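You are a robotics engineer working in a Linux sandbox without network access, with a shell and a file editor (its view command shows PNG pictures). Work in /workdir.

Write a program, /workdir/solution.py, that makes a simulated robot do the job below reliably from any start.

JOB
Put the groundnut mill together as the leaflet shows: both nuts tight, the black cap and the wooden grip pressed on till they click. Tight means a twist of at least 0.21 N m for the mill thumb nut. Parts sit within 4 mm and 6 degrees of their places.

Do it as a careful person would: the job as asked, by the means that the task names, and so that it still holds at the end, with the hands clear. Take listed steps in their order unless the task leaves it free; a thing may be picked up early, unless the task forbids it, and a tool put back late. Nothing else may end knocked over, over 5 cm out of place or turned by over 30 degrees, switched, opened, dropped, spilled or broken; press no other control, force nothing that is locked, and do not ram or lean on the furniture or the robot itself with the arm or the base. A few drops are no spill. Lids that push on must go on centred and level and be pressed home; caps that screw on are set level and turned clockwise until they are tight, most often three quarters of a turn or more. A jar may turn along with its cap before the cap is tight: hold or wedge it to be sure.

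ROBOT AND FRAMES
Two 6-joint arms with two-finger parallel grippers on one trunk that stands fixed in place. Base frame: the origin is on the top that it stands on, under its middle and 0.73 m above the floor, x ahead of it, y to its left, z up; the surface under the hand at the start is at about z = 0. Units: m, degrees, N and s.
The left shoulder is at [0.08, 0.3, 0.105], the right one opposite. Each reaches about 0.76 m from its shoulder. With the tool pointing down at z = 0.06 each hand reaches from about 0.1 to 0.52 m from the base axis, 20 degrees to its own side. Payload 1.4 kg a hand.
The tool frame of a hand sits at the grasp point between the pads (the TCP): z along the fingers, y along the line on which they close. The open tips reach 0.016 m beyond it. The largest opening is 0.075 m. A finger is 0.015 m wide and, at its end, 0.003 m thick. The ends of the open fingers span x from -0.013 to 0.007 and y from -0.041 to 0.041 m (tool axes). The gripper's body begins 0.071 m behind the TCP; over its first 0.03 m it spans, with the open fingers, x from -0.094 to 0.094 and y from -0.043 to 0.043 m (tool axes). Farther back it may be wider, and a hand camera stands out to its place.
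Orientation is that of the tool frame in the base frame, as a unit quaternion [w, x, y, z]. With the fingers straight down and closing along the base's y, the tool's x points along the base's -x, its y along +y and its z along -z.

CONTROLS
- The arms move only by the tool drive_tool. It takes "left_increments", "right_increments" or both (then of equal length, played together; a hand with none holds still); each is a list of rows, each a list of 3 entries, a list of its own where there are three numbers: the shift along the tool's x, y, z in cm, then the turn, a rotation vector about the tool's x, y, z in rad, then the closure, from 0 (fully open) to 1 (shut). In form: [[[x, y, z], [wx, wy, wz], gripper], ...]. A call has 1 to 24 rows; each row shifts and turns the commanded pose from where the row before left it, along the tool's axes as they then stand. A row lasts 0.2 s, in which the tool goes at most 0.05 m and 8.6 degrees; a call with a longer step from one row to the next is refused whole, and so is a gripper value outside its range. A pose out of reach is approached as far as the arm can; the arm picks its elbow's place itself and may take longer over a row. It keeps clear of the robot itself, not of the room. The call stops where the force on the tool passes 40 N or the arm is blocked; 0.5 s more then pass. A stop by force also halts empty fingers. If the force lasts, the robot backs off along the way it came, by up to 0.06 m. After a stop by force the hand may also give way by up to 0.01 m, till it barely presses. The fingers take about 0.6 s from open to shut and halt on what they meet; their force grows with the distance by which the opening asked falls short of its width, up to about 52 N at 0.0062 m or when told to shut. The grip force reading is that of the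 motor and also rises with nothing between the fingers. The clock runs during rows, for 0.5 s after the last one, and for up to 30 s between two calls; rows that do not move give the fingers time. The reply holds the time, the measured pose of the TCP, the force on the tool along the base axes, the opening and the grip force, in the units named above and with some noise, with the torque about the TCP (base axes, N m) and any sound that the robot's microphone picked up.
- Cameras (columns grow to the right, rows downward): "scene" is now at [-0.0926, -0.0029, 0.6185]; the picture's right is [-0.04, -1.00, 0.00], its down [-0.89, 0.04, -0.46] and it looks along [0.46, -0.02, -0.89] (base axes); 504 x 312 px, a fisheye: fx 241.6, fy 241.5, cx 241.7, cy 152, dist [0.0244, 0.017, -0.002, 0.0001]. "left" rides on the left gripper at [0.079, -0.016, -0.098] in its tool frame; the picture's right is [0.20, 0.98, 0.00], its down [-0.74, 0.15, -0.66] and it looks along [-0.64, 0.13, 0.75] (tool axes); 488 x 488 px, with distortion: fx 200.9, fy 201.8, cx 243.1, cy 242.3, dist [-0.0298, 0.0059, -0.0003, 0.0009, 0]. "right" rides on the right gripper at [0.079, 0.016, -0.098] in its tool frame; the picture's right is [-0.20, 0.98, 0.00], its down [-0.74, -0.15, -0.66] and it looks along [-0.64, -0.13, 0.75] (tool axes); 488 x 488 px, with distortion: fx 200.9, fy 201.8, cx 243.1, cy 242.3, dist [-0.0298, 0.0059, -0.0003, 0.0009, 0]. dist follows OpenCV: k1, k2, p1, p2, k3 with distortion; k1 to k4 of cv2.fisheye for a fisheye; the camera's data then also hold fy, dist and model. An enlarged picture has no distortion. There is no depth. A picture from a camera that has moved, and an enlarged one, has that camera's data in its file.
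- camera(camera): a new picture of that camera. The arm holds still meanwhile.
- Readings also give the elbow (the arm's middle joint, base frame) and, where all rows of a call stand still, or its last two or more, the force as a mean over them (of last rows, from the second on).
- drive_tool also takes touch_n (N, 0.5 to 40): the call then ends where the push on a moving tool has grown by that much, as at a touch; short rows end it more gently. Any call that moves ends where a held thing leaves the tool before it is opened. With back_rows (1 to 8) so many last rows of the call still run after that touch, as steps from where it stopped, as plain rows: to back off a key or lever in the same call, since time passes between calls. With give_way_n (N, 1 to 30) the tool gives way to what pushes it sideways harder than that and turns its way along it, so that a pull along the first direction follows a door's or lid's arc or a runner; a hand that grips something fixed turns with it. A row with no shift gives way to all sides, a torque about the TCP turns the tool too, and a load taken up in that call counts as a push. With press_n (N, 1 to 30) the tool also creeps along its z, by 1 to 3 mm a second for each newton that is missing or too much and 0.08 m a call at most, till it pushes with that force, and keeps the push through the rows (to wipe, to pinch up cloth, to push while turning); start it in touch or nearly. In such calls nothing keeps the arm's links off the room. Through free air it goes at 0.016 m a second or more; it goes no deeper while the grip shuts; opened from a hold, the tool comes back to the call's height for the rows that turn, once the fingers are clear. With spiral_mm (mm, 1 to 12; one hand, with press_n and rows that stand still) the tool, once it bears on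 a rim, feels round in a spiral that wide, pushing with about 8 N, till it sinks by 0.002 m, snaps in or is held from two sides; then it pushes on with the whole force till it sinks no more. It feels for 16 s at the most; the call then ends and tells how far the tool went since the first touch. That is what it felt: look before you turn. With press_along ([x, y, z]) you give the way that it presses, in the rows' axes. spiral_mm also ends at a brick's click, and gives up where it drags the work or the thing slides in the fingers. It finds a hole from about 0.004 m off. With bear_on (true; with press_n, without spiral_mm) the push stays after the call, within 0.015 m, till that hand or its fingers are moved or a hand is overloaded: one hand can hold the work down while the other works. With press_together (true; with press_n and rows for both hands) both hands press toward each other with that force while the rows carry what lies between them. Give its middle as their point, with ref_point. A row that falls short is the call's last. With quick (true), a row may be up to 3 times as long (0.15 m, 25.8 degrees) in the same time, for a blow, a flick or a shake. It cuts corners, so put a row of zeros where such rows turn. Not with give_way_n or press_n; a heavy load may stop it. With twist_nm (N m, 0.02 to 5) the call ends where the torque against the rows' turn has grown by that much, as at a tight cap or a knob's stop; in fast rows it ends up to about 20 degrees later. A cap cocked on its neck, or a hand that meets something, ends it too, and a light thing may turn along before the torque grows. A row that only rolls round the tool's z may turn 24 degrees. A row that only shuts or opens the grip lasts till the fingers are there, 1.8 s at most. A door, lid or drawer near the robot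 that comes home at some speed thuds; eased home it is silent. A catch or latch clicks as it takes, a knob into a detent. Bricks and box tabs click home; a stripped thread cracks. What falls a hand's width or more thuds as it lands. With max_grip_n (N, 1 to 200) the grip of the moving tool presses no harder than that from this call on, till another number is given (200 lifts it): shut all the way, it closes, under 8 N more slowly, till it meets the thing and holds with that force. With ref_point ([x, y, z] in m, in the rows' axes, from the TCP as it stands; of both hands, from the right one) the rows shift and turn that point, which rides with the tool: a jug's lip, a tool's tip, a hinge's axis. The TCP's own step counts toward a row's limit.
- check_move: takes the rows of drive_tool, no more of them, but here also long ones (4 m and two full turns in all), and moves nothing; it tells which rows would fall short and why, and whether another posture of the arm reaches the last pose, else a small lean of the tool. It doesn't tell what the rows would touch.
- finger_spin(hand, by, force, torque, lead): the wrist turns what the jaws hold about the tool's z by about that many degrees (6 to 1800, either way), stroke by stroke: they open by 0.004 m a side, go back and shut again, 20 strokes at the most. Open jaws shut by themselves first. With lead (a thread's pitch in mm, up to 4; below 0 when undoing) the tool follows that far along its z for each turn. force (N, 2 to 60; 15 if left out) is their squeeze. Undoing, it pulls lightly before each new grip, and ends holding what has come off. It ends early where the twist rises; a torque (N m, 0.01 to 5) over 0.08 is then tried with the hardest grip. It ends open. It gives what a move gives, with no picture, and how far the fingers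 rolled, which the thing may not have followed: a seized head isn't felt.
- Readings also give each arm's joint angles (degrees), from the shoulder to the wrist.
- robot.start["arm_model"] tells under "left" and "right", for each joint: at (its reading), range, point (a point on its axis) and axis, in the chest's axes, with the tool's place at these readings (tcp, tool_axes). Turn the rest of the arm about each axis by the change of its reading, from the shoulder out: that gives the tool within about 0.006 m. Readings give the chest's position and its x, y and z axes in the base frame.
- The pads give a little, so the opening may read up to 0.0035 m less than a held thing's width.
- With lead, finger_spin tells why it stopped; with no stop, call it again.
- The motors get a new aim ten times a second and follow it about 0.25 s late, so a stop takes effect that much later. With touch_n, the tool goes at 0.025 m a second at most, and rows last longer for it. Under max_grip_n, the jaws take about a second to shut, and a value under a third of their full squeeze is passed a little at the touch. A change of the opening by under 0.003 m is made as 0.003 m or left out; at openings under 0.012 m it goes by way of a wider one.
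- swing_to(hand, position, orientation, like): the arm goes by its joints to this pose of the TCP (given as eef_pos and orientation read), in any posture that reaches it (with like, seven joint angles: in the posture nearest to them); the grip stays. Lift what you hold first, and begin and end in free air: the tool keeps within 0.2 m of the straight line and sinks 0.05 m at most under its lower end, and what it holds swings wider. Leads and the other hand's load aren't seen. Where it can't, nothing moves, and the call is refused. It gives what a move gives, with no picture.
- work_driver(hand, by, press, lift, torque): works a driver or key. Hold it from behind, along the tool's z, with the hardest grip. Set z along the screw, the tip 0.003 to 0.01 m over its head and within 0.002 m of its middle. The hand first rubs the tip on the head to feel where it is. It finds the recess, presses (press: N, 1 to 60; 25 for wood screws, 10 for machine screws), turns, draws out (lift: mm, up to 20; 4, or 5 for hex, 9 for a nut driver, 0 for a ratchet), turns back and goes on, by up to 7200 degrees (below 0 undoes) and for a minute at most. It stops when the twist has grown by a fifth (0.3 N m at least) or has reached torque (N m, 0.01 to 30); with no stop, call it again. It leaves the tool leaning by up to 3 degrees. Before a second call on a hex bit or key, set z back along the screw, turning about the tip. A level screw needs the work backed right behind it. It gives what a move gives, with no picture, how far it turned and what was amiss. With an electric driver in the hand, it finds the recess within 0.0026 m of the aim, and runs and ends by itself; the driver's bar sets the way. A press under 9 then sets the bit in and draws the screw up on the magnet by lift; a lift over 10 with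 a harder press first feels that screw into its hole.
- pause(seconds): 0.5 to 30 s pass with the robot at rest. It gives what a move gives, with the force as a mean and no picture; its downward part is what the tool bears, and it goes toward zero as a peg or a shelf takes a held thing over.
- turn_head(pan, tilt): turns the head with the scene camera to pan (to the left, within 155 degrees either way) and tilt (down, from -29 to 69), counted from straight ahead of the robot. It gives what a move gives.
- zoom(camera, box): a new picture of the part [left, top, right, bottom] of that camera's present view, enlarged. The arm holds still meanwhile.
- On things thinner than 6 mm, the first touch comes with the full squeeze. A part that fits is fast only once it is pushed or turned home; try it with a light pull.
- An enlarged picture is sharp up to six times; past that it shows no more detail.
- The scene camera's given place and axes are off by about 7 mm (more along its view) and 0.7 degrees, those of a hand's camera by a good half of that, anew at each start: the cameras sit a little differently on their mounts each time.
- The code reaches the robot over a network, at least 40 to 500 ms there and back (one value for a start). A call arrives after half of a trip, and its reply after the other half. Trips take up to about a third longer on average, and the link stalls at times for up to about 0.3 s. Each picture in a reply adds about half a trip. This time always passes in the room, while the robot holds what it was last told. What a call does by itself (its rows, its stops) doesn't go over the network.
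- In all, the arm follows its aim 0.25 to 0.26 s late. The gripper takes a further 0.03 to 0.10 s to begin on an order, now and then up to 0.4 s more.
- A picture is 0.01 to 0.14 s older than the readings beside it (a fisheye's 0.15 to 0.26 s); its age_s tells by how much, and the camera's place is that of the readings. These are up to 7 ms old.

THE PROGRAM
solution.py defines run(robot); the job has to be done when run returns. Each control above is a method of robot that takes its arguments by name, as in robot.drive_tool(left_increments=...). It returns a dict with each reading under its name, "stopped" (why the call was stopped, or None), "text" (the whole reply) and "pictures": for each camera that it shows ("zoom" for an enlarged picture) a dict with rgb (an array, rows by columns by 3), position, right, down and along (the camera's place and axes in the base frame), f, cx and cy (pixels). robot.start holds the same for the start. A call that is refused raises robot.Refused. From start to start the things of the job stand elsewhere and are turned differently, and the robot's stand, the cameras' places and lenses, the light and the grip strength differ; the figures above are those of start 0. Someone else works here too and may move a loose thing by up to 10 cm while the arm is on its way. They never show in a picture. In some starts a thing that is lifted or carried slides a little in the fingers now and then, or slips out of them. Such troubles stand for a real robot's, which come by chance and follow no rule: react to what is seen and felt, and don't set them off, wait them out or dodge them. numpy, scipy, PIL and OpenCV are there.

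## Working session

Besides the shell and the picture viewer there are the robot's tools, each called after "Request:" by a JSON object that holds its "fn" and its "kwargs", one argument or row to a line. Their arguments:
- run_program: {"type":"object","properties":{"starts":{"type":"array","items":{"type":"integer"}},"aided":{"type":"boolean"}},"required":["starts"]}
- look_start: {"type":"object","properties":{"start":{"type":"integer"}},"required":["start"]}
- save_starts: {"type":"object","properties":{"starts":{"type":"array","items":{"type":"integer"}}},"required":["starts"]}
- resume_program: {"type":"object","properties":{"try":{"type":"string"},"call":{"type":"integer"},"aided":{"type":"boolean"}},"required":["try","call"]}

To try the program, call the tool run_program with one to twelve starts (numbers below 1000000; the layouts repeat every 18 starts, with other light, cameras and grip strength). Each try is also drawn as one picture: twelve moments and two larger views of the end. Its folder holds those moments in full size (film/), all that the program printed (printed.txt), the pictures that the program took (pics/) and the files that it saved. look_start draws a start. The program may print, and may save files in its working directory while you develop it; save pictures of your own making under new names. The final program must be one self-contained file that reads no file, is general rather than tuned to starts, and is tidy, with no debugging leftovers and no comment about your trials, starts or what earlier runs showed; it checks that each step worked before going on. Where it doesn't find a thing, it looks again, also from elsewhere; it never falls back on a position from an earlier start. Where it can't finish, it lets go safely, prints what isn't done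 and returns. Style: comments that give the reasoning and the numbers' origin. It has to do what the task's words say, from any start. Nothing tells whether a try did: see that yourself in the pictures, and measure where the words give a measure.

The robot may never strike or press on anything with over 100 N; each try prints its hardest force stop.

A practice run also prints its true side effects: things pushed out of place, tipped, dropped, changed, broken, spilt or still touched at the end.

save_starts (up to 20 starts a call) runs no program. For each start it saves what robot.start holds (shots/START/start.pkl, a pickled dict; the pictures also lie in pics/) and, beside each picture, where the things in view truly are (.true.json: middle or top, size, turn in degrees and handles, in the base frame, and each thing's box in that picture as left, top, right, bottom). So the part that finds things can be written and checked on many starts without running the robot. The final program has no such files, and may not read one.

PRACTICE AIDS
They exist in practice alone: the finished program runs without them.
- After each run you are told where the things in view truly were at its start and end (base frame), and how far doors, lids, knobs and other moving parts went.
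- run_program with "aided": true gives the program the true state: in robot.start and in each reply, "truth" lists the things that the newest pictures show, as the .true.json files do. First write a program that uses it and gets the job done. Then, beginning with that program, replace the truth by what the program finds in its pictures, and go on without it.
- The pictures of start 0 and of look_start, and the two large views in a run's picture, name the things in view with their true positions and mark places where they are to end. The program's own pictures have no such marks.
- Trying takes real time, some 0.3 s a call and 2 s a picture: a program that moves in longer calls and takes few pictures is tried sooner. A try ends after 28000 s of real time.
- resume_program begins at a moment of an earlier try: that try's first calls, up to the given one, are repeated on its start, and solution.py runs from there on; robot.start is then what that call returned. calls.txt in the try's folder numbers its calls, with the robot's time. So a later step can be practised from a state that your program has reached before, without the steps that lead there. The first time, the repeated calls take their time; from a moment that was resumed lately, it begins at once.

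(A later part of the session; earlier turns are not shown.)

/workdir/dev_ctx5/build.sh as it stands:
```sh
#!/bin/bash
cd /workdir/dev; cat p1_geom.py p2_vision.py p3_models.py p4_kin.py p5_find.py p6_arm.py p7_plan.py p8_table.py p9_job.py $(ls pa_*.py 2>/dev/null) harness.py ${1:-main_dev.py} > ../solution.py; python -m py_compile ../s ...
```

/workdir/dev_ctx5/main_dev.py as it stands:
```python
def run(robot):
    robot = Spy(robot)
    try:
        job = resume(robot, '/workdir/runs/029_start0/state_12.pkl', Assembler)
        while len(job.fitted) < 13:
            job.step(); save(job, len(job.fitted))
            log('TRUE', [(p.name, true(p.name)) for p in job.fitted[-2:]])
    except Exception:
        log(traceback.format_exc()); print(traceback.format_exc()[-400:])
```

View /tmp/m.png

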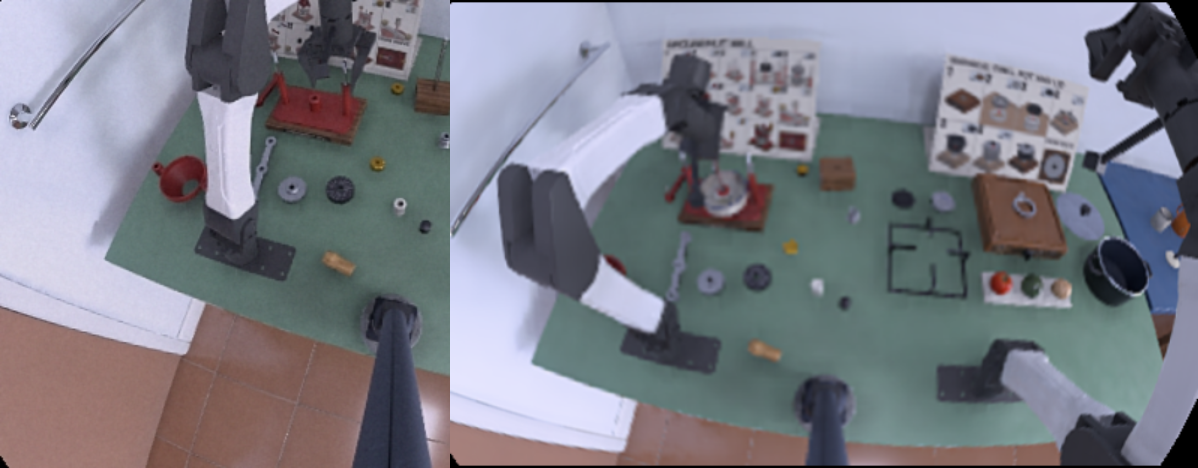

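```bash
cd /workdir/dev; ls; wc -l *.py; cat build.sh; cat harness.py; cat main_dev.py
```

```text
bak
build.sh
dbg.py
ed.py
err.pkl
exp2.py
exp3.py
expA.py
expB.py
expC.py
explib.py
harness.py
kin0.py
layouts.pkl
layouts_old.pkl
lg
log005.pkl
log006.pkl
main_dev.py
main_x.py
models0.py
mont.py
off.py
p1_geom.py
p2_vision.py
p3_models.py
p4_kin.py
p5_find.py
p6_arm.py
p7_plan.py
p8_table.py
p9_plan.py
pa_handle.py
pb_job.py
pf.py
pfit.py
pic
plan17.py
probe1.pkl
s1.py
s10.py
s11.py
s12.py
s2.py
s3.py
s4.py
s5.py
s6.py
s7.py
s8.py
s9.py
slips
t1.py
t10.py
t11.py
t12.py
t13.py
t2.py
t20.py
t21.py
t22.py
t23.py
t24.py
t25.py
t3.py
t30.py
t31.py
t32.py
t33.py
t34.py
t35.py
t36.py
t4.py
t40.py
t41.py
t42.py
t43.py
t44.py
t5.py
t50.py
t51.py
t52.py
t53.py
t54.py
t55.py
t56.py
t57.py
t58.py
t59.py
t6.py
t7.py
t8.py
t9.py
vw.py
    17 dbg.py
     4 ed.py
    47 exp2.py
    16 exp3.py
    16 expA.py
    21 expB.py
    20 expC.py
    37 explib.py
   130 harness.py
    34 kin0.py
    10 main_dev.py
    41 main_x.py
     9 models0.py
    10 mont.py
     8 off.py
   265 p1_geom.py
   185 p2_vision.py
    92 p3_models.py
    89 p4_kin.py
   137 p5_find.py
   207 p6_arm.py
   222 p7_plan.py
   333 p8_table.py
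   195 p9_plan.py
   267 pa_handle.py
   363 pb_job.py
     8 pf.py
    45 pfit.py
    61 plan17.py
    11 s1.py
     2 s10.py
    26 s11.py
    18 s12.py
    13 s2.py
     5 s3.py
    17 s4.py
    16 s5.py
    10 s6.py
    36 s7.py
     7 s8.py
    19 s9.py
    10 t1.py
     6 t10.py
    14 t11.py
     6 t12.py
    38 t13.py
    13 t2.py
    18 t20.py
    18 t21.py
     8 t22.py
    13 t23.py
    10 t24.py
    38 t25.py
    24 t3.py
    21 t30.py
    21 t31.py
    12 t32.py
     5 t33.py
    19 t34.py
    11 t35.py
    11 t36.py
    27 t4.py
    31 t40.py
    14 t41.py
    60 t42.py
    21 t43.py
    21 t44.py
    38 t5.py
    10 t50.py
    19 t51.py
    12 t52.py
    15 t53.py
     9 t54.py
    24 t55.py
    41 t56.py
    17 t57.py
    10 t58.py
     9 t59.py
    20 t6.py
     9 t7.py
    14 t8.py
    28 t9.py
    13 vw.py
  3847 total
#!/bin/bash
cd /workdir/dev; cat p[1-9]_*.py p[a-b]_*.py harness.py ${1:-main_dev.py} > ../solution.py; python -m py_compile ../solution.py


# ======================= development harness (not in the final file)
import pickle, time, os, sys, traceback
np.set_printoptions(linewidth=200, suppress=True, precision=2)
LOG = open('log.txt', 'w')
def log(*a):
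    print(f'[{Count.n}]', *a, file=LOG, flush=True)
class Count:
    n = 0
    last = -1
    arm = None
    truth = []
NAMES = {'bowl': 'paste bowl', 'spindle': 'mill spindle', 'worm': 'feed worm', 'hopper': 'mill hopper', 'bridge': 'bridge bar', 'collar': 'spacer collar', 'crank': 'mill crank', 'nut': 'mill thumb nut', 'cap': 'spindle cap', 'grip': 'crank grip', 'lower burr': 'lower burr', 'upper burr': 'upper burr'}
def true(name):
    return ' '.join(f"{[round(c * 1000) for c in t['centre']]} yaw {t['yaw']:.0f} tilt {t['tilt']}" for t in Count.truth if t['name'] == NAMES[name])
class Spy:
    def __init__(s, r): s.r = r; s.start = r.start; s.Refused = r.Refused
    def __getattr__(s, k):
        f = getattr(s.r, k)
        def g(**kw):
            out = f(**kw); Count.n += 1
            if out.get('truth'):
                tr = out['truth']; Count.truth = tr['things'] if isinstance(tr, dict) else tr
            if k == 'drive_tool':
                h = 'left' if 'left_increments' in kw else 'right'
                extra = [l for l in out['text'].split('\n') if not l.startswith(('stops so far', 'left_', 'right_', 'time_s', 'chest', 'head pan', 'left joints', 'right joints'))]
                log('   drive', h[0], len(kw[h + '_increments']), {a: b for a, b in kw.items() if 'incr' not in a} or '', np.array(out[h + '_eef_pos']) * 1000,
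                    'F', np.round(out[h + '_wrist_force']).astype(int), 'M', np.array(out[h + '_wrist_torque']), 'o %.1f' % (out[h + '_opening'] * 1000), 'g %.0f' % out[h + '_grip_force'], (out['stopped'] or '').split(';')[0][15:], ' '.join(extra).split('stopped in row')[0][:200])
            return out
        return g
def overlay(view, scene, others=()):
    im = view.rgb.copy()
    for i, (s, T) in enumerate(scene):
        p, a = visible_edges(view, s, T, [x for j, x in enumerate(scene) if j != i] + list(others), 7)
        for u in (view.project(p) if len(p) else []): cv2.circle(im, tuple(np.round(u * 16).astype(int)), 12, (0, 255, 0), -1, cv2.LINE_AA, 4)
    return im
DUMP = open('views.pkl', 'wb')
def report(who, view, solids, T, sup, P, others, pivot):
    m = hull_of(solids).mean(0) if pivot is None else pivot
    name = next((k for k, v in KINDS.items() if v.solids is solids), 'stand' if solids[0] is STAND[0] else 'peg')
    log('   ', who, name, 'sup %.2f' % sup, 'd', (carry(T, m) - carry(P, m)) * 1000, 'r', turn_of(T @ inverse(P)) / DEG)
    cv2.imwrite(f'f{Count.n:04d}_{who}_{name.replace(" ", "")}.jpg', overlay(view, [(solids, T)], others)[..., ::-1])
    nm = lambda s: next((k for k, v in KINDS.items() if v.solids is s), None) or ('stand' if s[0] is STAND[0] else 'spindle' if len(s) < 3 else (abs(s[1].top[0, 1]) + 0.0006) * 2)
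    pickle.dump(dict(n=Count.n, who=who, name=name, png=cv2.imencode('.png', view.rgb)[1], focal=view.focal, centre=view.centre, eye=view.eye, T=T, sup=sup, P=P, arm=Count.arm,
                     others=[(nm(s), X) for s, X in others], truth=Count.truth), DUMP); DUMP.flush()
def caller():
    who = sys._getframe(2)
    while who.f_code.co_name.startswith('<'): who = who.f_back
    return who.f_code.co_name
_fit = fit
def fit(views, solids, T, others=(), spread=(5 * MM, 3 * DEG), prior=None, reach=4 * MM, pivot=None):
    out = _fit(views, solids, T, others, spread, prior, reach, pivot)
    if caller() not in ('judged', 'find_stand', 'locate', 'get_bearings', 'rise_of', 'see_hexagon'):
        report(caller(), views[0], solids, out[0], out[1], T if prior is None else prior, others, pivot)
    return out
_locate = locate
def locate(view, solids, T, others, spread, reach, pivot=None, wide=False):
    out = _locate(view, solids, T, others, spread, reach, pivot, wide)
    report(caller(), view, solids, out[0], out[1], T, others, pivot); return out
_travel = Table.travel
def travel(s, arm, goal, gap=None):
    t = time.time(); _travel(s, arm, goal, gap); log('travel', arm.side, 'q', np.round(arm.q / DEG), 't %.1f' % (time.time() - t))
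Table.travel = travel
def wrap_method(cls, name, after):
    f = getattr(cls, name)
    def g(s, *a, **k):
        out = f(s, *a, **k); after(s, out, *a); return out
    setattr(cls, name, g)
def _obs(s, T, *a):
    p = s.hold.part
    log('  OBS', p.name, (T[:3, 3] - s.stand[:3, 3]) * 1000, 'lean', T[:2, 2] / DEG, 'yaw %.1f' % (yaw_of(T) / DEG), 'TRUE', true(p.name))
wrap_method(Fitter, 'observe', _obs)
_take = Fitter.take_hold
def take(s, part, m):
    T = m.source @ m.grasp.start; Z = m.target @ m.grasp.tool
    f = lambda T: 'head %.0f tilt %.0f' % (np.arctan2(-T[0, 1], T[1, 1]) / DEG, np.arccos(-T[2, 2]) / DEG)
    log('=== TAKE', part.name, m.arm.side, 'merit %.2f' % m.merit, 'at', part.middle * 1000, f(T), '->', f(Z), 'pt', m.grasp.point * 1000, 'twist %.0f' % (m.twist / DEG), 'skew %.0f' % (length(turn_of(inverse(m.grasp.start) @ m.grasp.tool)) / DEG), 'SEAT' if m.seat else m.target[:2, 3] * 1000); return _take(s, part, m)
Fitter.take_hold = take
wrap_method(Fitter, 'see_peg', lambda s, d, *a: log('  PEG', d * 1000))
wrap_method(Fitter, 'lower', lambda s, ok, goal, *a: log('  LOWERED', ok, '%.1f' % ((s.hold.pose - goal)[2, 3] / MM)))
def _rise(s, r, arm, part, *a):
    log('  RISE', part.name, '%.1f' % (r / MM), 'sup %.2f' % edge_support(Count.view, part.kind.solids, shifted(part.T, r * UP), s.scene(part) + [arm.hand()]), 'TRUE', true(part.name))
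    cv2.imwrite(f'f{Count.n:04d}_inspect.jpg', overlay(Count.view, [(part.kind.solids, shifted(part.T, r * UP))], s.scene(part))[..., ::-1])
wrap_method(Fitter, 'rise_of', _rise)
wrap_method(Assembler, 'see_handle', lambda s, T, arm: log('  HANDLE', (inverse(arm.tool) @ T @ [PIN * MM, 0, 0.0356, 1])[:3] / MM, turn_of(inverse(s.stand @ SEATS[CRANK].place) @ T) / DEG, true('crank')))
wrap_method(Assembler, 'see_hexagon', lambda s, o: log('  HEX %.0f' % (yaw_of(s.fitted[1].T) / DEG), true('spindle')))
wrap_method(Assembler, 'widest_swivel', lambda s, o, n: log('SWIVEL', o[0].side, len(o[1]) * 7, '%.0f' % (np.arccos(-o[1][0, 2, 2]) / DEG)))
wrap_method(Assembler, 'best_fork', lambda s, o, *a: log('FORK', o[0].side, len(o[1]), 'astray %.0f' % (s.astray / DEG), 'head %.0f tilt %.0f' % (np.arctan2(-o[1][0][0, 1], o[1][0][1, 1]) / DEG, np.arccos(-o[1][0][2, 2]) / DEG)))
wrap_method(Arm, 'learn', lambda s, o, *a: log('   learn', s.side, s.offsets / DEG, s.drift * 1000, turn_of(s.bias) / DEG))
def _surv(s, o):
    log('SURVEY', s.stand[:2, 3] * 1000, [(p.name, np.round(p.middle[:2] * 1000).astype(int).tolist()) for p in s.loose])
    log('TRUTH', [(t['name'], [round(c * 1000) for c in t['centre']], t['tilt']) for t in Count.truth])
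wrap_method(Table, 'survey', _surv)
def _head(s, v, *a):
    pickle.dump(dict(rgb=v.rgb, focal=v.focal, centre=v.centre, eye=v.eye, truth=Count.truth), open(f'head{Count.n:04d}.pkl', 'wb'))
wrap_method(Table, 'head_view', _head)
_print = print
def print(*a, **k):
    if 'file' not in k and a and str(a[0]).startswith('Mishap'):
        log('TROUBLE', *a[1:], '' if isinstance(a[1], Trouble) else traceback.format_exc()); return _print(Count.n, str(a[1])[:60], end='; ')
    _print(*a, **k)
_look = Arm.look
def look(s, *a):
    Count.view = _look(s, *a); Count.arm = (s.side, s.q.copy(), s.linkage.tool(s.q), s.mount, s.opening); return Count.view
Arm.look = look
wrap_method(Arm, 'send', lambda s, o, *a: log('   sag', (s.aim - s.q) / DEG, 'q', s.q / DEG))
def pack(job):
    P = lambda p: p and (p.name, p.T)
    arms = [{k: v for k, v in a.__dict__.items() if k not in ('robot', 'linkage', 'reply', 'lens')} for a in job.arms]
    d = {k: v for k, v in job.__dict__.items() if k not in ('robot', 'arms', 'loose', 'fitted', 'hold', 'head', 'move', 'mishaps')}
    lens = lambda v: {k: x for k, x in v.__dict__.items() if k not in ('rgb', 'log')}
    return dict(d=d, arms=arms, links=[a.linkage.__dict__ for a in job.arms], lenses=[lens(a.lens) for a in job.arms], loose=[P(p) for p in job.loose], fitted=[P(p) for p in job.fitted], head=lens(job.head), n=Count.n)
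def unpack(S, robot, cls):
    def make(c, d):
        o = c.__new__(c); o.__dict__.update(d); return o
    job = make(cls, S['d']); job.robot = robot; job.hold = None; job.sounds = []
    job.arms = [make(Arm, dict(a, robot=robot, sounds=job.sounds, linkage=make(Linkage, k), lens=make(View, l))) for a, k, l in zip(S['arms'], S['links'], S['lenses'])]
    job.loose = [Part(*p) for p in S['loose']]; job.fitted = [Part(*p) for p in S['fitted']]
    job.head = make(View, S['head'])
    job.mishaps = []
    for p in job.fitted: p.clicked = True
    for a in job.arms:
        if not hasattr(a, 'offsets'):
            a.offsets = np.zeros(6); a.sightings = []; a.bias, a.drift = a.at_mill; a.at_mill = None
    Count.n = S['n']; return job
def save(job, tag):
    pickle.dump(pack(job), open(f'state_{tag}.pkl', 'wb')); log('#### saved', tag, 'cpu %.0f' % time.process_time())
def resume(robot, path, cls):
    return unpack(pickle.load(open(path, 'rb')), robot, cls)
def run(robot):
    robot = Spy(robot)
    try:
        job = Assembler(robot); job.begin()
        for step in range(len(job.fitted), 13):
            job.do_step(step); save(job, step + 1)
        for arm in job.arms: job.park(arm)
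        print('DONE')
    except Exception:
        log(traceback.format_exc()); print('FAILED at', len(job.fitted))
```

```bash
cd /workdir/dev; cat p7_plan.py p8_table.py
```

```text
# ----------------------------------------------------------------------------
# Free space, grasps and routes.
# ----------------------------------------------------------------------------
def hand_balls():
    """Balls (x, y, z, radius in tool axes) that cover a shut hand and its camera, and the
    way each goes as the hand opens. A finger is a wedge that widens away from the camera."""
    balls = []
    for z, xs, radius, out in ((13.5, (-2, 3.5), 2.5, 1.3), (7.5, (-9, -3, 3), 3.2, 2.2), (0, (-15, -6, 3.5), 4.5, 3),
                               (-11, (-24, -11, 2), 6.5, 4.5), (-24, (-35, -18, -1), 9, 7.5),
                               (-40, (-54, -29, -3), 12, 10.5), (-59, (-82, -56, -30, -4), 14, 12.5)):
        balls += [(x, side * out, z, radius) for x in xs for side in (-1, 1)]
    sides = [np.sign(ball[1]) for ball in balls]
    balls += [(x, y, -84, 16) for x in (-82, -57, -32, -7) for y in (-28, 0, 28)]
    balls += [(-68, 0, -105, 30), (-40, 0, -125, 33), (-44, 0, -162, 36), (12, 0, -119, 12), (42, 0, -116, 16),
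              (84, -16, -111, 22), (84, 16, -111, 22)]
    return np.array(balls) * MM, np.pad(sides, (0, len(balls) - len(sides))) / 2


HAND, OPENS = hand_balls()


def hand_centres(T, gap):
    """Where the hand's balls are, for rows of tool poses."""
    return (HAND[:, :3] @ T[:, :3, :3].transpose(0, 2, 1) + T[:, None, :3, 3]
            + OPENS[:, None] * (T[:, :3, 1] * np.reshape(gap, (-1, 1)))[:, None])


def arm_balls(linkage, q):
    """Centres of balls of radius LINK that cover the arm from shoulder to wrist."""
    shoulder, elbow, wrist, cross = np.moveaxis(linkage.skeleton(q), -2, 0)
    flat = unit((cross - linkage.base) * [1, 1, 0])
    motor = cross + 0.045 * np.cross(unit(cross - wrist), np.cross(UP, flat))
    return np.stack([shoulder + s * (elbow - shoulder) for s in (0.2, 0.4, 0.6, 0.8)]
                    + [elbow + s * (wrist - elbow) for s in (0, 0.2, 0.4, 0.6, 0.8, 1)] + [cross, motor], -2)


LINK = 0.042


def robot_rods(linkage, q):
    """Rods (end, end, radius) round the trunk, both arms' feet and one arm at rest. The robot
    keeps a hand, reckoned as fully open and where it is read to be, out of them. Their sizes
    are fitted to where check_move stops a hand; the metal itself is some 12 mm slimmer."""
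    shoulder, elbow, wrist, cross = linkage.skeleton(q)
    x, y = linkage.base[:2]
    rods = [((0, 0, 0), (0, 0, 0.04), 55), ((-0.01, 0, 0), (-0.01, 0, 0.65), 35), (shoulder, shoulder, 52),
            (shoulder, elbow, 42), (elbow, wrist, 42), (cross, linkage.tool(q)[:3, 3], 110)]
    rods += [((x, side - 0.07, 0.039), (x, side + 0.07, 0.039), 44) for side in (y, -y)]
    return [(np.array(a), np.array(b), radius * MM) for a, b, radius in rods]


def from_line(points, a, b):
    """The distances from points to the stretch from a to b."""
    along, off = unit(b - a), points - a
    return np.linalg.norm(off - np.clip(off @ along, 0, length(b - a))[..., None] * along, axis=-1)


class Space:
    """What is in the way: the table, points on the things on it, the wall on its left and the robot."""

    def __init__(self, points, wall, rods):
        self.tree, self.wall, self.rods = cKDTree(points), wall, rods

    def from_robot(self, centres, radii):
        """The least distance from each row of balls to the robot's rods, as a column."""
        middles, least = centres.mean(1), np.full(len(centres), 0.08)
        size = np.max(np.linalg.norm(centres[0] - middles[0], axis=1) + radii) + 0.02
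        for a, b, radius in self.rods:
            near = from_line(middles, a, b) < size + radius + least
            least[near] = np.minimum(least[near], (from_line(centres[near], a, b) - radii).min(1) - radius)
        return least[:, None]

    def room(self, centres, radii):
        gap = self.tree.query(centres, distance_upper_bound=float(np.max(radii)) + 0.04)[0]
        return np.minimum(np.minimum(gap, self.wall - centres[..., 1]) - radii, 0.04)

    def clearance(self, arm, q, gap, load=None):
        """The least distance from arm, hand and load (points in tool axes) to anything,
        for each row of joints. The fingertips may come five times as near to the table."""
        T = arm.tools(q)
        links = arm_balls(arm.linkage, q + arm.offsets) + arm.drift
        centres, small = hand_centres(T, gap), HAND[:, 3] < 0.01
        least = [self.room(centres[:, small], HAND[small, 3]), self.room(centres[:, ~small], HAND[~small, 3]),
                 self.room(links, LINK), (centres[..., 2] - HAND[:, 3]) * np.where(HAND[:, 2] > -0.02, 5, 1)]
        # The readings' error shifts with the posture, so room from the robot's guard counts half.
        least += [self.from_robot(hand_centres(arm.linkage.tool(q), WIDEST), HAND[:, 3]) / 2 + 2 * MM,
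                  self.from_robot(centres, HAND[:, 3] - 0.012), self.from_robot(links[:, 4:], LINK)]
        # The hand against its own upper arm and base; check_move stops the camera 90 and 118 mm from them.
        own = np.concatenate([links[:, :4], np.tile(arm.linkage.base + arm.drift + UP * [[-0.03], [0.02]], (len(q), 1, 1))], 1)
        apart = np.linalg.norm(centres[:, [0, 1, -10, -8, -2, -1], None] - own[:, None], axis=3)
        least += [apart[:, :4].min(2) - LINK - 0.035, apart[:, 4:, :4].min(2) - 0.083, apart[:, 4:, 4:].min(2) - 0.11]
        if load is not None:
            points = load @ T[:, :3, :3].transpose(0, 2, 1) + T[:, None, :3, 3]
            least += [self.room(points, 0.002), points[..., 2], self.from_robot(points, -0.01),
                      np.linalg.norm(points[:, :, None] - own[:, None], axis=3).min(2) - LINK - 0.01]
        return np.min([each.min(1) for each in least], 0)

    def merit(self, arm, tools, gaps):
        """How good tool poses are, from 0 (only just possible) to 1 (ample room and reach).
        There is one gap of the fingers for all, or one for each entry of the first axis."""
        q = arm.joints(tools.reshape(-1, 4, 4))
        gaps = np.repeat(gaps, len(q) // np.size(gaps))
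        merit = np.minimum((arm.linkage.slack(q) - 3 * DEG) / (10 * DEG), 1)
        able = merit > 0
        if able.any():
            merit[able] = np.minimum(merit[able], (self.clearance(arm, q[able], gaps[able]) - 3 * MM) / (9 * MM))
        return merit.reshape(tools.shape[:-2])

    def route(self, arm, goal, gap, load=None):
        """Joint angles that lead from where the arm is to `goal` through free air:
        the shortest way over a net of way points, its legs checked only as needed."""
        ends = np.array([arm.q, goal])
        raised = arm.joints(lifted(arm.tools(ends), [0.025, 0.05, 0.09, 0.15])).reshape(-1, 6)
        back = arm.joints([T @ pose((0, 0, -d)) for T in arm.tools(ends) for d in (0.04, 0.08)])
        inward = -np.sign(arm.linkage.base[1])
        net = [arm.joints(pose([*(arm.linkage.base[:2] + r * np.array([np.cos(a), np.sin(a)])), z], hand_axes(a, t * DEG)))
               for a in inward * np.arange(-30, 91, 15) * DEG for r in (0.2, 0.29, 0.38, 0.47)
               for z, t in ((0.1, 15), (0.18, 25), (0.27, 42), (0.36, 70))]
        nodes = np.vstack([raised, back, net])
        nodes = nodes[arm.linkage.slack(nodes) > 3 * DEG]
        nodes = np.vstack([ends, nodes[self.clearance(arm, nodes, gap, load) > 0.008]])
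        places, tight = arm.tools(nodes)[:, :3, 3], self.clearance(arm, ends, gap, load)
        if tight[1] < 0:
            raise Trouble(f"there is no room for the {arm.side} arm where it is to go")
        far = (np.linalg.norm(places[:, None] - places, axis=2)
               + 0.1 * np.linalg.norm(nodes[:, None] - nodes, axis=2))
        for margin in (0.022, 0.012):
            cost, checked = far + 0.03, set()
            for _ in range(400):
                total, before = dijkstra(cost, indices=0, return_predecessors=True)
                if not np.isfinite(total[1]):
                    break
                chain = [1]
                while chain[0]:
                    chain.insert(0, before[chain[0]])
                legs = [leg for leg in zip(chain, chain[1:]) if leg not in checked]
                if not legs:
                    return nodes[chain]
                for i, j in legs:
                    checked.add((i, j))
                    q = np.linspace(nodes[i], nodes[j], int(far[i, j] / 0.012) + 2)
                    # Close to a tight start or goal the margin may be as small as it is there.
                    away = np.linalg.norm(arm.tools(q)[:, None, :3, 3] - places[:2], axis=2)
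                    needed = np.minimum(np.min(tight - 0.002 + 0.15 * away, 1), margin)
                    if np.any(self.clearance(arm, q, gap, load) < needed):
                        cost[i, j] = cost[j, i] = np.inf
        raise Trouble(f"there is no free way for the {arm.side} arm")


class Grasp:
    """A way to hold a part: the tool's pose in the part's frame and the width
    between the pads (given in mm and degrees). `slant` leans the whole hand about its
    heading, for a sloping wall. `cost`, and a tilt other than the `best`, count against it."""

    def __init__(self, point, heading, tilt, width, floor=0.0, depth=None, slant=0.0, spare=18, cost=0.0, best=25):
        lean = turn(slant * DEG * np.array([np.cos(heading * DEG), np.sin(heading * DEG), 0]))
        axes = lean @ hand_axes(heading * DEG, tilt * DEG)
        if depth is None:
            # The pads take the point as deep between them as leaves the tips 3 mm over the floor.
            free = point[2] - floor - 3 - 6 * abs(axes[2, 0])
            depth = np.clip(16 - free / max(-axes[2, 2], 0.1), 3, 13)
        self.tool = self.start = pose((np.array(point) - axes @ [1, 0, depth]) * MM, axes)
        self.point, self.width, self.up = np.array(point) * MM, width * MM, lean @ UP
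        self.gap = min(self.width + spare * MM, WIDEST)
        self.cost = cost + abs(abs(tilt) - best) / 200

    def as_held(self, T):
        """This grasp with the part at T in the hand."""
        grasp = copy.copy(self)
        grasp.tool = grasp.start = inverse(T)
        return grasp

    def askew(self, degrees=(0, 0, 0), aside=0):
        """This grasp begun turned (about the part's axes) or some millimetres aside, for where
        the hand cannot get at the part squarely. The closing pads bring the part into line."""
        grasp = copy.copy(self)
        grasp.start = turned_about(self.tool, np.array(degrees) * DEG, self.point) @ pose((0, aside * MM, 0))
        grasp.gap = min(self.gap + 0.2 * MM * length(degrees), WIDEST)
        grasp.cost += length(degrees) / 100 + abs(aside) / 25
        return grasp


def grasps_for(name):
    tilts = (-15, 0, 12, 22, 28, 34, 39, 43)
    sideways = [s * t for s in (-1, 1) for t in range(50, 131, 8)]
    if name in ("lower burr", "upper burr"):
        return [Grasp((0, 0, 9), 0, t, 56).askew(aside=aside) for t in tilts for aside in (0, -5, 5)]
    if name == "bowl":
        return [Grasp((0, 0, 18), 0, t, 37.8, floor=5.3) for t in tilts]
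    if name == "spindle":
        return [Grasp((0, 0, z), 0, t, 10, cost=(z - 125) / 150) for z in (125, 145) for t in (22, 28, 34, 39, 45, 55)]
    if name == "hopper":
        # Across the wall, clear of the ears. The pads settle midway between the cone's slope and the upright rim.
        return [Grasp((48.5 * np.cos(a * DEG), 48.5 * np.sin(a * DEG), 40), a + 90 * s, t, 9, depth=5,
                      slant=17 * s, spare=24)
                for a in range(30, 151, 12) for s in (-1, 1) for t in tilts]
    if name == "bridge":
        # Across the middle ring the fingers can turn 24 degrees before they meet the bar.
        # Held by its far half, its near end would hide everything from the camera.
        return ([Grasp((-28, 0, 8), 0, t, 13.6, cost=0.15) for t in tilts]
                + [Grasp((0, 0, 8), h, t, 24, cost=0.01 * (24 - abs(h))) for h in (-24, -16, 16, 24) for t in tilts + (48, 54)])
    if name == "crank":
        return [Grasp((x, 0, 7), h, t, 13.6).askew((0, 0, a))
                for x in (30, 55) for h in (0, 180) for t in tilts + (48, 54) for a in (0, -14, 14, -28, 28)]
    if name == "grip":  # the less the hand is tilted at the pin, the more of the mill its camera sees
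        return [Grasp((0, 0, 20), 0, t, 23.6, depth=9, best=58).askew((a, 0, 0)) for t in sideways for a in (0, -20, 20)]
    height, width = {"worm": (22, 24.2), "nut": (13, 29.2), "collar": (19, 22), "cap": (11, 22)}[name]
    return [Grasp((0, 0, height), 0, t, width) for t in tilts]


def alike(kind, T):
    """The poses in which a part at T looks the same."""
    period = kind.period or 10 * DEG
    return np.array([T @ upright((0, 0, 0), a) for a in np.arange(0, 2 * np.pi - 1e-6, period)])


def lifted(poses, heights):
    out = np.repeat(poses[..., None, :, :], len(heights), -3)
    out[..., 2, 3] += heights
    return out


# ----------------------------------------------------------------------------
# What is where, and the moves that every step shares.
# ----------------------------------------------------------------------------
class Seat:
    """A part's place in the stand's frame (mm). On its way down the part passes `gates`:
    heights at which it meets a peg, each with the points of the part that must be on
    target there. It is let go `drop` above its place."""

    def __init__(self, name, height, gates, x=0, yaw=0, drop=2):
        self.name, self.height, self.release = name, height * MM, (height + drop) * MM
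        self.gates = [(z * MM, np.array(mouths) * MM) for z, mouths in gates]
        self.top = self.gates[0][0] if name != "hopper" else TIP * MM  # above this it is clear of the mill
        self.place = upright((x * MM, 0, height * MM), yaw * DEG)


BOSS, STUD, TIP = 62, 178, 217  # the heights of the boss, the studs and the seated spindle
BORE = [(0, 0, 0)]
# In the leaflet's order. The stand's x points to the left; the leaflet has the crank to the right.
# The hand does not fit down between the posts, so burrs and worm slide the last of their way.
SEATS = [Seat("bowl", 30, [(BOSS, BORE)]),
         Seat("spindle", 30, [(BOSS, BORE)]),
         Seat("lower burr", 62, [(TIP, BORE)], drop=70),
         Seat("upper burr", 77, [(TIP, BORE)], drop=55),
         Seat("worm", 98, [(TIP, BORE)], drop=34),
         Seat("hopper", 94, [(STUD - 26, [(-POST, 0, 26), (POST, 0, 26)])]),
         Seat("bridge", 146, [(TIP, BORE), (STUD, [(-POST, 0, 0), (POST, 0, 0)])]),
         Seat("nut", 160, [(STUD, BORE)], x=POST, drop=8),
         Seat("nut", 160, [(STUD, BORE)], x=-POST, drop=8),
         Seat("collar", 160, [(TIP, BORE)]),
         Seat("crank", 190, [(TIP, BORE)], yaw=180),
         Seat("cap", 204.5, [(TIP, BORE)]),
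         Seat("grip", 204.5, [(231, BORE)], x=-PIN)]
SPINDLE, CRANK, CAP, GRIP = 1, 10, 11, 12
DROOPING = SEATS[CRANK].place @ pose((0, 0, 0.9 * MM), spins(1, 2.6 * DEG))  # the crank in its play, under the cap

PARK = np.array([0, 130, 75, 40, 0, 0]) * DEG  # folded up and back, out of the head's view
< truncated lines 261-267 >
...nd at its foot. It turns inwards, standing nearly straight."""
    back = -170 * np.sign(arm.linkage.base[1])
    return [PARK] + list(np.array([[0, 100, 35, 0, 0, 0], [back, 100, 35, 0, 0, 0], [back, 90, 22, 0, 0, 0]]) * DEG)


def is_tucked(arm):
    return abs(arm.q[0]) > 150 * DEG


def is_parked(arm):
    return is_tucked(arm) or np.abs(arm.q - PARK).max() < 4 * DEG


def at_foot(arm, part):
    return length((part.middle - arm.linkage.base)[:2]) < 0.15


class Part:
    def __init__(self, name, T):
        self.name, self.kind, self.T = name, KINDS[name], T
        self.reach = None  # how well a hand will get at it when its turn comes, once that is known
        self.fall = 0.0  # how far above its seat it left the fingers
        self.clicked = False

    @property
    def middle(self):
        return carry(self.T, self.kind.middle)


class Hold:
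    """A part in a hand. T is the part's pose in tool axes as last seen, `gripped` that
    which it had when the fingers closed or when it had last clearly slid."""

    def __init__(self, arm, part, grasp, T):
        self.arm, self.part, self.grasp, self.T, self.gripped = arm, part, grasp, T, T
        self.threaded = False  # whether it is on its peg

    @property
    def pose(self):
        return self.arm.tool @ self.T

    @property
    def empty(self):
        """The pads give, so a held part reads about 1.5 mm narrower than it is."""
        return abs(self.arm.opening + 1.5 * MM - self.grasp.width) > 4.5 * MM

    def as_on_table(self):
        """The grasp that it will have once it rests on the table."""
        swung = length(turn_of(self.T @ self.grasp.tool)) > 15 * DEG
        return self.grasp.as_held(inverse(self.grasp.tool) if swung else self.T)

    def tool_for(self, goal):
        return goal @ inverse(self.T)

    def point(self, of_part=(0, 0, 0)):
        return carry(self.T, of_part)


def rests_of(name):
    """The poses in which a part may rest on the table, the usual one first."""
    if name == "grip":  # on its bulge and its narrow end
        return [pose((0, 0, 11.8 * MM), spins(1, 86.7 * DEG))]
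    return [np.eye(4)]


class Table:
    def __init__(self, robot):
        self.robot, self.sounds = robot, []
        self.arms = [Arm(robot, "left", self.sounds), Arm(robot, "right", self.sounds)]
        self.stand = self.head = self.left_edge = self.hold = None
        self.loose, self.fitted, self.clutter = [], [], np.zeros((0, 3))

    def parts(self, but=()):
        """The parts at rest."""
        return [p for p in self.fitted + self.loose if p not in but and not (self.hold and p is self.hold.part)]

    def scene(self, *but):
        """Everything at rest with a known shape and place."""
        return [(STAND, self.stand)] + [(p.kind.solids, p.T) for p in self.parts(but)]

    def load(self):
        """The held part as a scene."""
        return [(self.hold.part.kind.solids, self.hold.pose)] if self.hold else []

    def named(self, name):
        return [p for p in self.loose if p.name == name]

    def other(self, arm):
        return self.arms[arm is self.arms[0]]

    def space(self, arm, but=(), more=()):
        """What is in an arm's way, less some parts (the first being the one it is to take) and with some more."""
        other = self.other(arm)
        rest = tucking(other)[-1] if is_tucked(other) or but and at_foot(other, but[0]) else PARK
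        # A grab rail runs along the wall, 35 mm beyond the table's edge; the wall is 85 mm beyond.
        rail = [(x, self.left_edge + 0.035, z) for x in np.arange(-0.4, 0.7, 0.01) for z in (0.28, 0.3, 0.32)]
        return Space(np.vstack([carry(self.stand, STAND_SKIN), self.clutter, rail]
                               + [carry(p.T, p.kind.skin) for p in self.parts(but) + list(more)]),
                     self.left_edge + 0.08, robot_rods(other.linkage, rest))

    # ---- looking with the head

    def head_view(self, points=None):
        """The head's view of some points, or else of the whole table."""
        if points is not None:
            return View(self.robot.zoom(camera="scene", box=self.head.box_around(points))["pictures"]["zoom"],
                        self.head.eye)
        pixels = self.head.project(grid(*BENCH, 0.1))
        low = np.maximum(pixels.min(0), 0)
        high = np.minimum(pixels.max(0) + 10, [self.head.width, self.head.height])
        side = 134  # enlarged nearly four times, a pixel is under a millimetre
        lefts, tops = (np.linspace(a, b - side, int(np.ceil((b - a - 8) / (side - 8)))).astype(int).tolist()
                       for a, b in zip(low, high))
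        return View(stitched([self.robot.zoom(camera="scene", box=[x, y, x + side, y + side])["pictures"]["zoom"]
                              for x in lefts for y in tops]), self.head.eye)

    def find_stand(self, view):
        """Finds the stand, and corrects the head camera so that it stands level on z = 0."""
        if self.stand is None:
            found = search(view, Colours(view), KINDS["plate"], np.eye(4), *BENCH, [])
            if not found:
                raise Trouble("the stand does not show")
            rough, reach = found[0][1], 0.015
        else:
            rough, reach = self.stand, 0.04
        solids = STAND + [Placed(p.kind.solids, inverse(rough) @ p.T) for p in self.fitted]
        starts = sorted((slide_to_edges(view, solids, turned_about(rough, UP * a * DEG, rough[:3, 3]), [], reach)
                         for a in range(-12, 13, 2)), key=lambda start: -start[1])
        T, support, _ = max((fit([view], solids, T, [], (reach, [0.7 * DEG, 0.7 * DEG, 10 * DEG]), rough)
                             for T, _ in starts[:3]), key=lambda f: f[1])
        if support < 0.35:
            raise Trouble("the stand does not show")
        level = upright([*T[:2, 3], 0], np.pi / 2 + wrap(yaw_of(T) - np.pi / 2, np.pi))
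        if self.stand is None:
            view.eye = self.head.eye = upright(level[:3, 3], yaw_of(T)) @ inverse(T) @ view.eye
        elif np.abs(carry(level, hull_of(STAND)) - carry(self.stand, hull_of(STAND))).max() < 8 * MM:
            return
        for part in self.fitted:
            part.T = level @ inverse(self.stand) @ part.T
        self.stand = level
        for arm in self.arms:
            arm.at_mill = None

    def survey(self):
        """Parks the arms and finds the parts still to be fitted, and all else that is in the way."""
        for arm in self.arms:
            self.park(arm)
        view = self.head_view()
        self.find_stand(view)
        colours = Colours(view)
        self.loose = [p for p in self.loose if not self.has_gone(view, colours, p)]
        self.identify(view, colours, *BENCH)
        self.map_clutter(view, colours)

    def has_gone(self, view, colours, part):
        """Whether bare table shows where the part was. The slim spindle goes with its holder."""
        if part.name == "spindle" and part.T[2, 2] > 0.9:
            return all(self.has_gone(view, colours, holder) for holder in self.named("holder"))
        pixels = view.project(carry(part.T, part.kind.core))
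        return view.pick(colours.table & ~colours.blank, pixels, False).mean() > 0.3

    def missing(self, name):
        wanted = 1 if name == "holder" else sum(seat.name == name for seat in SEATS[len(self.fitted):])
        return wanted - len(self.named(name))

    def identify(self, view, colours, low, high):
        """Looks for the missing parts between two corners on the table. Large and brightly
        coloured things come first: they then explain their share of the picture."""
        for name in ("holder", "bowl", "hopper", "crank", "bridge", "nut", "grip", "upper burr",
                     "lower burr", "collar", "worm", "cap"):
            count = self.missing(name)
            if count > 0:
                found = search(view, colours, KINDS[name], rests_of(name)[0], low, high, self.scene(), count=count)
                self.loose += [Part(name, T) for score, T in found[:count] if score > 0.9]
        if self.missing("spindle"):
            self.loose += [Part("spindle", shifted(holder.T, 6 * MM * UP)) for holder in self.named("holder")]

    def map_clutter(self, view, colours):
        """Whatever is neither table nor a known thing is taken to be as big as it could
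        be: a column on each spot, as high as the picture stays covered above it."""
        links = [([Lathe([(0, -70), (70, -35), (70, 35), (0, 70)])], pose(centre)) for arm in self.arms
                 for centre in np.vstack([arm_balls(arm.linkage, arm.q)[:5], arm.linkage.base])]
        plates = [([box(-55, 55, -125, 125, 0, 20)], pose(arm.linkage.base * [1, 1, 0])) for arm in self.arms]
        known = silhouette(view, self.scene() + links + plates, 5) | colours.blank
        spots = grid(BENCH[0] - [0, 0.1], BENCH[1] + 0.08, 0.008)
        on_table = view.pick(colours.table & ~colours.blank, view.project(spots), False)
        self.left_edge = float(np.percentile(spots[on_table & (spots[:, 0] > 0.2), 1], 99.8))
        strange = cv2.morphologyEx((~colours.table & ~known).astype(np.uint8), cv2.MORPH_OPEN, np.ones((3, 3))) > 0
        spots = spots[spots[:, 1] < self.left_edge - 0.012]
        # Well behind the stand there are only the leaflets, which lean back by 25 degrees or so.
        lean = np.where(spots[:, 0] > self.stand[0, 3] + 0.16, np.tan(18 * DEG), 0)
        columns = spots[:, None] + np.arange(0, 0.28, 0.008)[:, None] * (UP + lean[:, None, None] * [1, 0, 0])
        pixels = view.project(columns)
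        covered = view.pick(strange, pixels, False)
        standing = np.cumprod(covered | ~view.inside(pixels) | view.pick(known, pixels, True), 1) > 0
        standing &= np.cumsum(covered[:, ::-1] | ~view.inside(pixels)[:, ::-1], 1)[:, ::-1] > 0
        self.clutter = columns[standing & covered[:, :1]]

    # ---- moving

    def load_points(self, arm):
        return self.hold.point(skin_of(self.hold.part.kind.solids, 0.012)) if self.hold and self.hold.arm is arm else None

    def travel(self, arm, goal, gap=None):
        """Takes the arm through free air to a tool pose or to joint angles."""
        goal = arm.joints(goal) if np.ndim(goal) == 2 else goal
        if arm.linkage.slack(goal) < 0:
            raise Trouble(f"a pose is out of the {arm.side} arm's reach")
        if is_tucked(arm):
            self.sweep(arm, tucking(arm)[::-1])
        nodes = [arm.q, goal]
        if self.stand is not None:
            nodes = self.space(arm).route(arm, goal, max(arm.opening, gap or 0), self.load_points(arm))
        self.sweep(arm, nodes, gap)

    def sweep(self, arm, nodes, gap=None):
        """Takes the joints from node to node, easing in and out of each leg."""
        path = []
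        for a, b in zip(nodes, nodes[1:]):
            step = inverse(arm.tools(a)) @ arm.tools(b)
            count = int(max(length(step[:3, 3]) / 0.028, np.abs(b - a).max() / (5 * DEG))) + 3
            path += [a + (b - a) * (1 - np.cos(np.pi * (n + 1) / count)) / 2 for n in range(count)]
        stopped = arm.follow(path, gap)
        if stopped:
            raise Trouble(f"the {arm.side} arm was stopped on its way: {stopped}")
        arm.aim = arm.q + np.clip(arm.aim - arm.q, -arm.SAG, arm.SAG)

    def park(self, arm, tucked=False):
        if not is_parked(arm):
            self.travel(arm, PARK, WIDEST if self.load_points(arm) is None else None)
        if tucked and not is_tucked(arm):
            self.sweep(arm, tucking(arm))

    def vantage(self, arm, room):
        """Goes to a place, `room` clear of things, from which the hand's camera sees the whole mill."""
        heading = np.arctan2(*(self.stand[:2, 3] - arm.linkage.base[:2])[::-1])
        back = np.array([np.cos(heading), np.sin(heading), 0])
        views = np.array([pose(self.stand[:3, 3] - d * back + z * UP, hand_axes(heading, t * DEG))
                          for d in (0.07, 0.11, 0.15, 0.2, 0.25) for z, t in ((0.26, 32), (0.22, 25), (0.17, 18))])
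        q = arm.joints(views)
        free = np.minimum(self.space(arm).clearance(arm, np.nan_to_num(q), max(arm.gap, 0.04)), room)
        self.travel(arm, views[np.argmax(np.where(arm.linkage.slack(q) > 4 * DEG, free, -1))])

    def bring_out(self, arm, part=None):
        """Only one arm is out at a time. Its first move is to get its bearings."""
        self.park(self.other(arm), part and at_foot(self.other(arm), part))
        if arm.at_mill is None:
            self.vantage(arm, 0.04)
            self.get_bearings(arm)
        arm.is_at(*arm.at_mill)

    def get_bearings(self, arm, also=()):
        """Corrects the arm's readings by how its camera sees the stand and the parts that sit firmly on it.
        A true fit has a support of 0.5 to 0.7, a false one about 0.3. Returns the picture, which shows `also` too."""
        level = arm.tool[2, 2] > -0.6  # the camera of a level hand looks up, and sees only the top of the mill
        firm = [p for p in self.parts(self.loose)
                if p.name in ("bowl", "hopper", "bridge") + ("nut", "collar", "crank", "cap") * bool(level)]
        mill = STAND + [Placed(p.kind.solids, inverse(self.stand) @ p.T) for p in firm]
        rest = [(p.kind.solids, p.T) for p in self.parts(firm)]
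        guess, found = (arm.tool, arm.q), []
        for roll in (None, 0, -5, 5)[arm.at_mill is None:]:
            arm.is_at(*guess)
            view = arm.look(np.vstack([carry(self.stand, hull_of(mill) * (1.1 if roll is None else 1.5))]
                                      + [carry(T, hull_of(solids)) for solids, T in self.load() + list(also)]))
            for attempt in range(5):
                others, before = rest + [arm.hand()] + self.load(), arm.tool
                if roll is not None and not attempt:
                    start = turned_about(self.stand, view.eye[:3, 2] * roll * DEG, self.stand[:3, 3] + 0.08 * UP)
                    T, support = locate(view, mill, start, others, (0.025, 5 * DEG), 0.036, wide=True)
                else:
                    T, support = locate(view, mill, self.stand, others, (6 * MM, 1.5 * DEG), 0.012,
                                        carry(inverse(self.stand), before[:3, 3]))
                arm.is_at(self.stand @ inverse(T) @ before)
                view.eye = arm.tool @ arm.mount
                if length((arm.tool - before)[:3, 3]) < 3 * MM:
                    break
            support *= min(len(visible_edges(view, mill, self.stand, others)[0]) / 100, 1)  # few edges fit anywhere
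            found.append((support, arm.tool, view))
            if support > 0.52:
                break
        support, tool, view = max(found, key=lambda f: f[0])
        if support < 0.42:
            arm.is_at(*guess)
            arm.at_mill = None
            raise Trouble(f"the {arm.side} hand's camera does not make out the stand")
        arm.is_at(tool)
        arm.learn(2 * MM, 0.5 * DEG)
        arm.at_mill = arm.tool, arm.q
        return view
```

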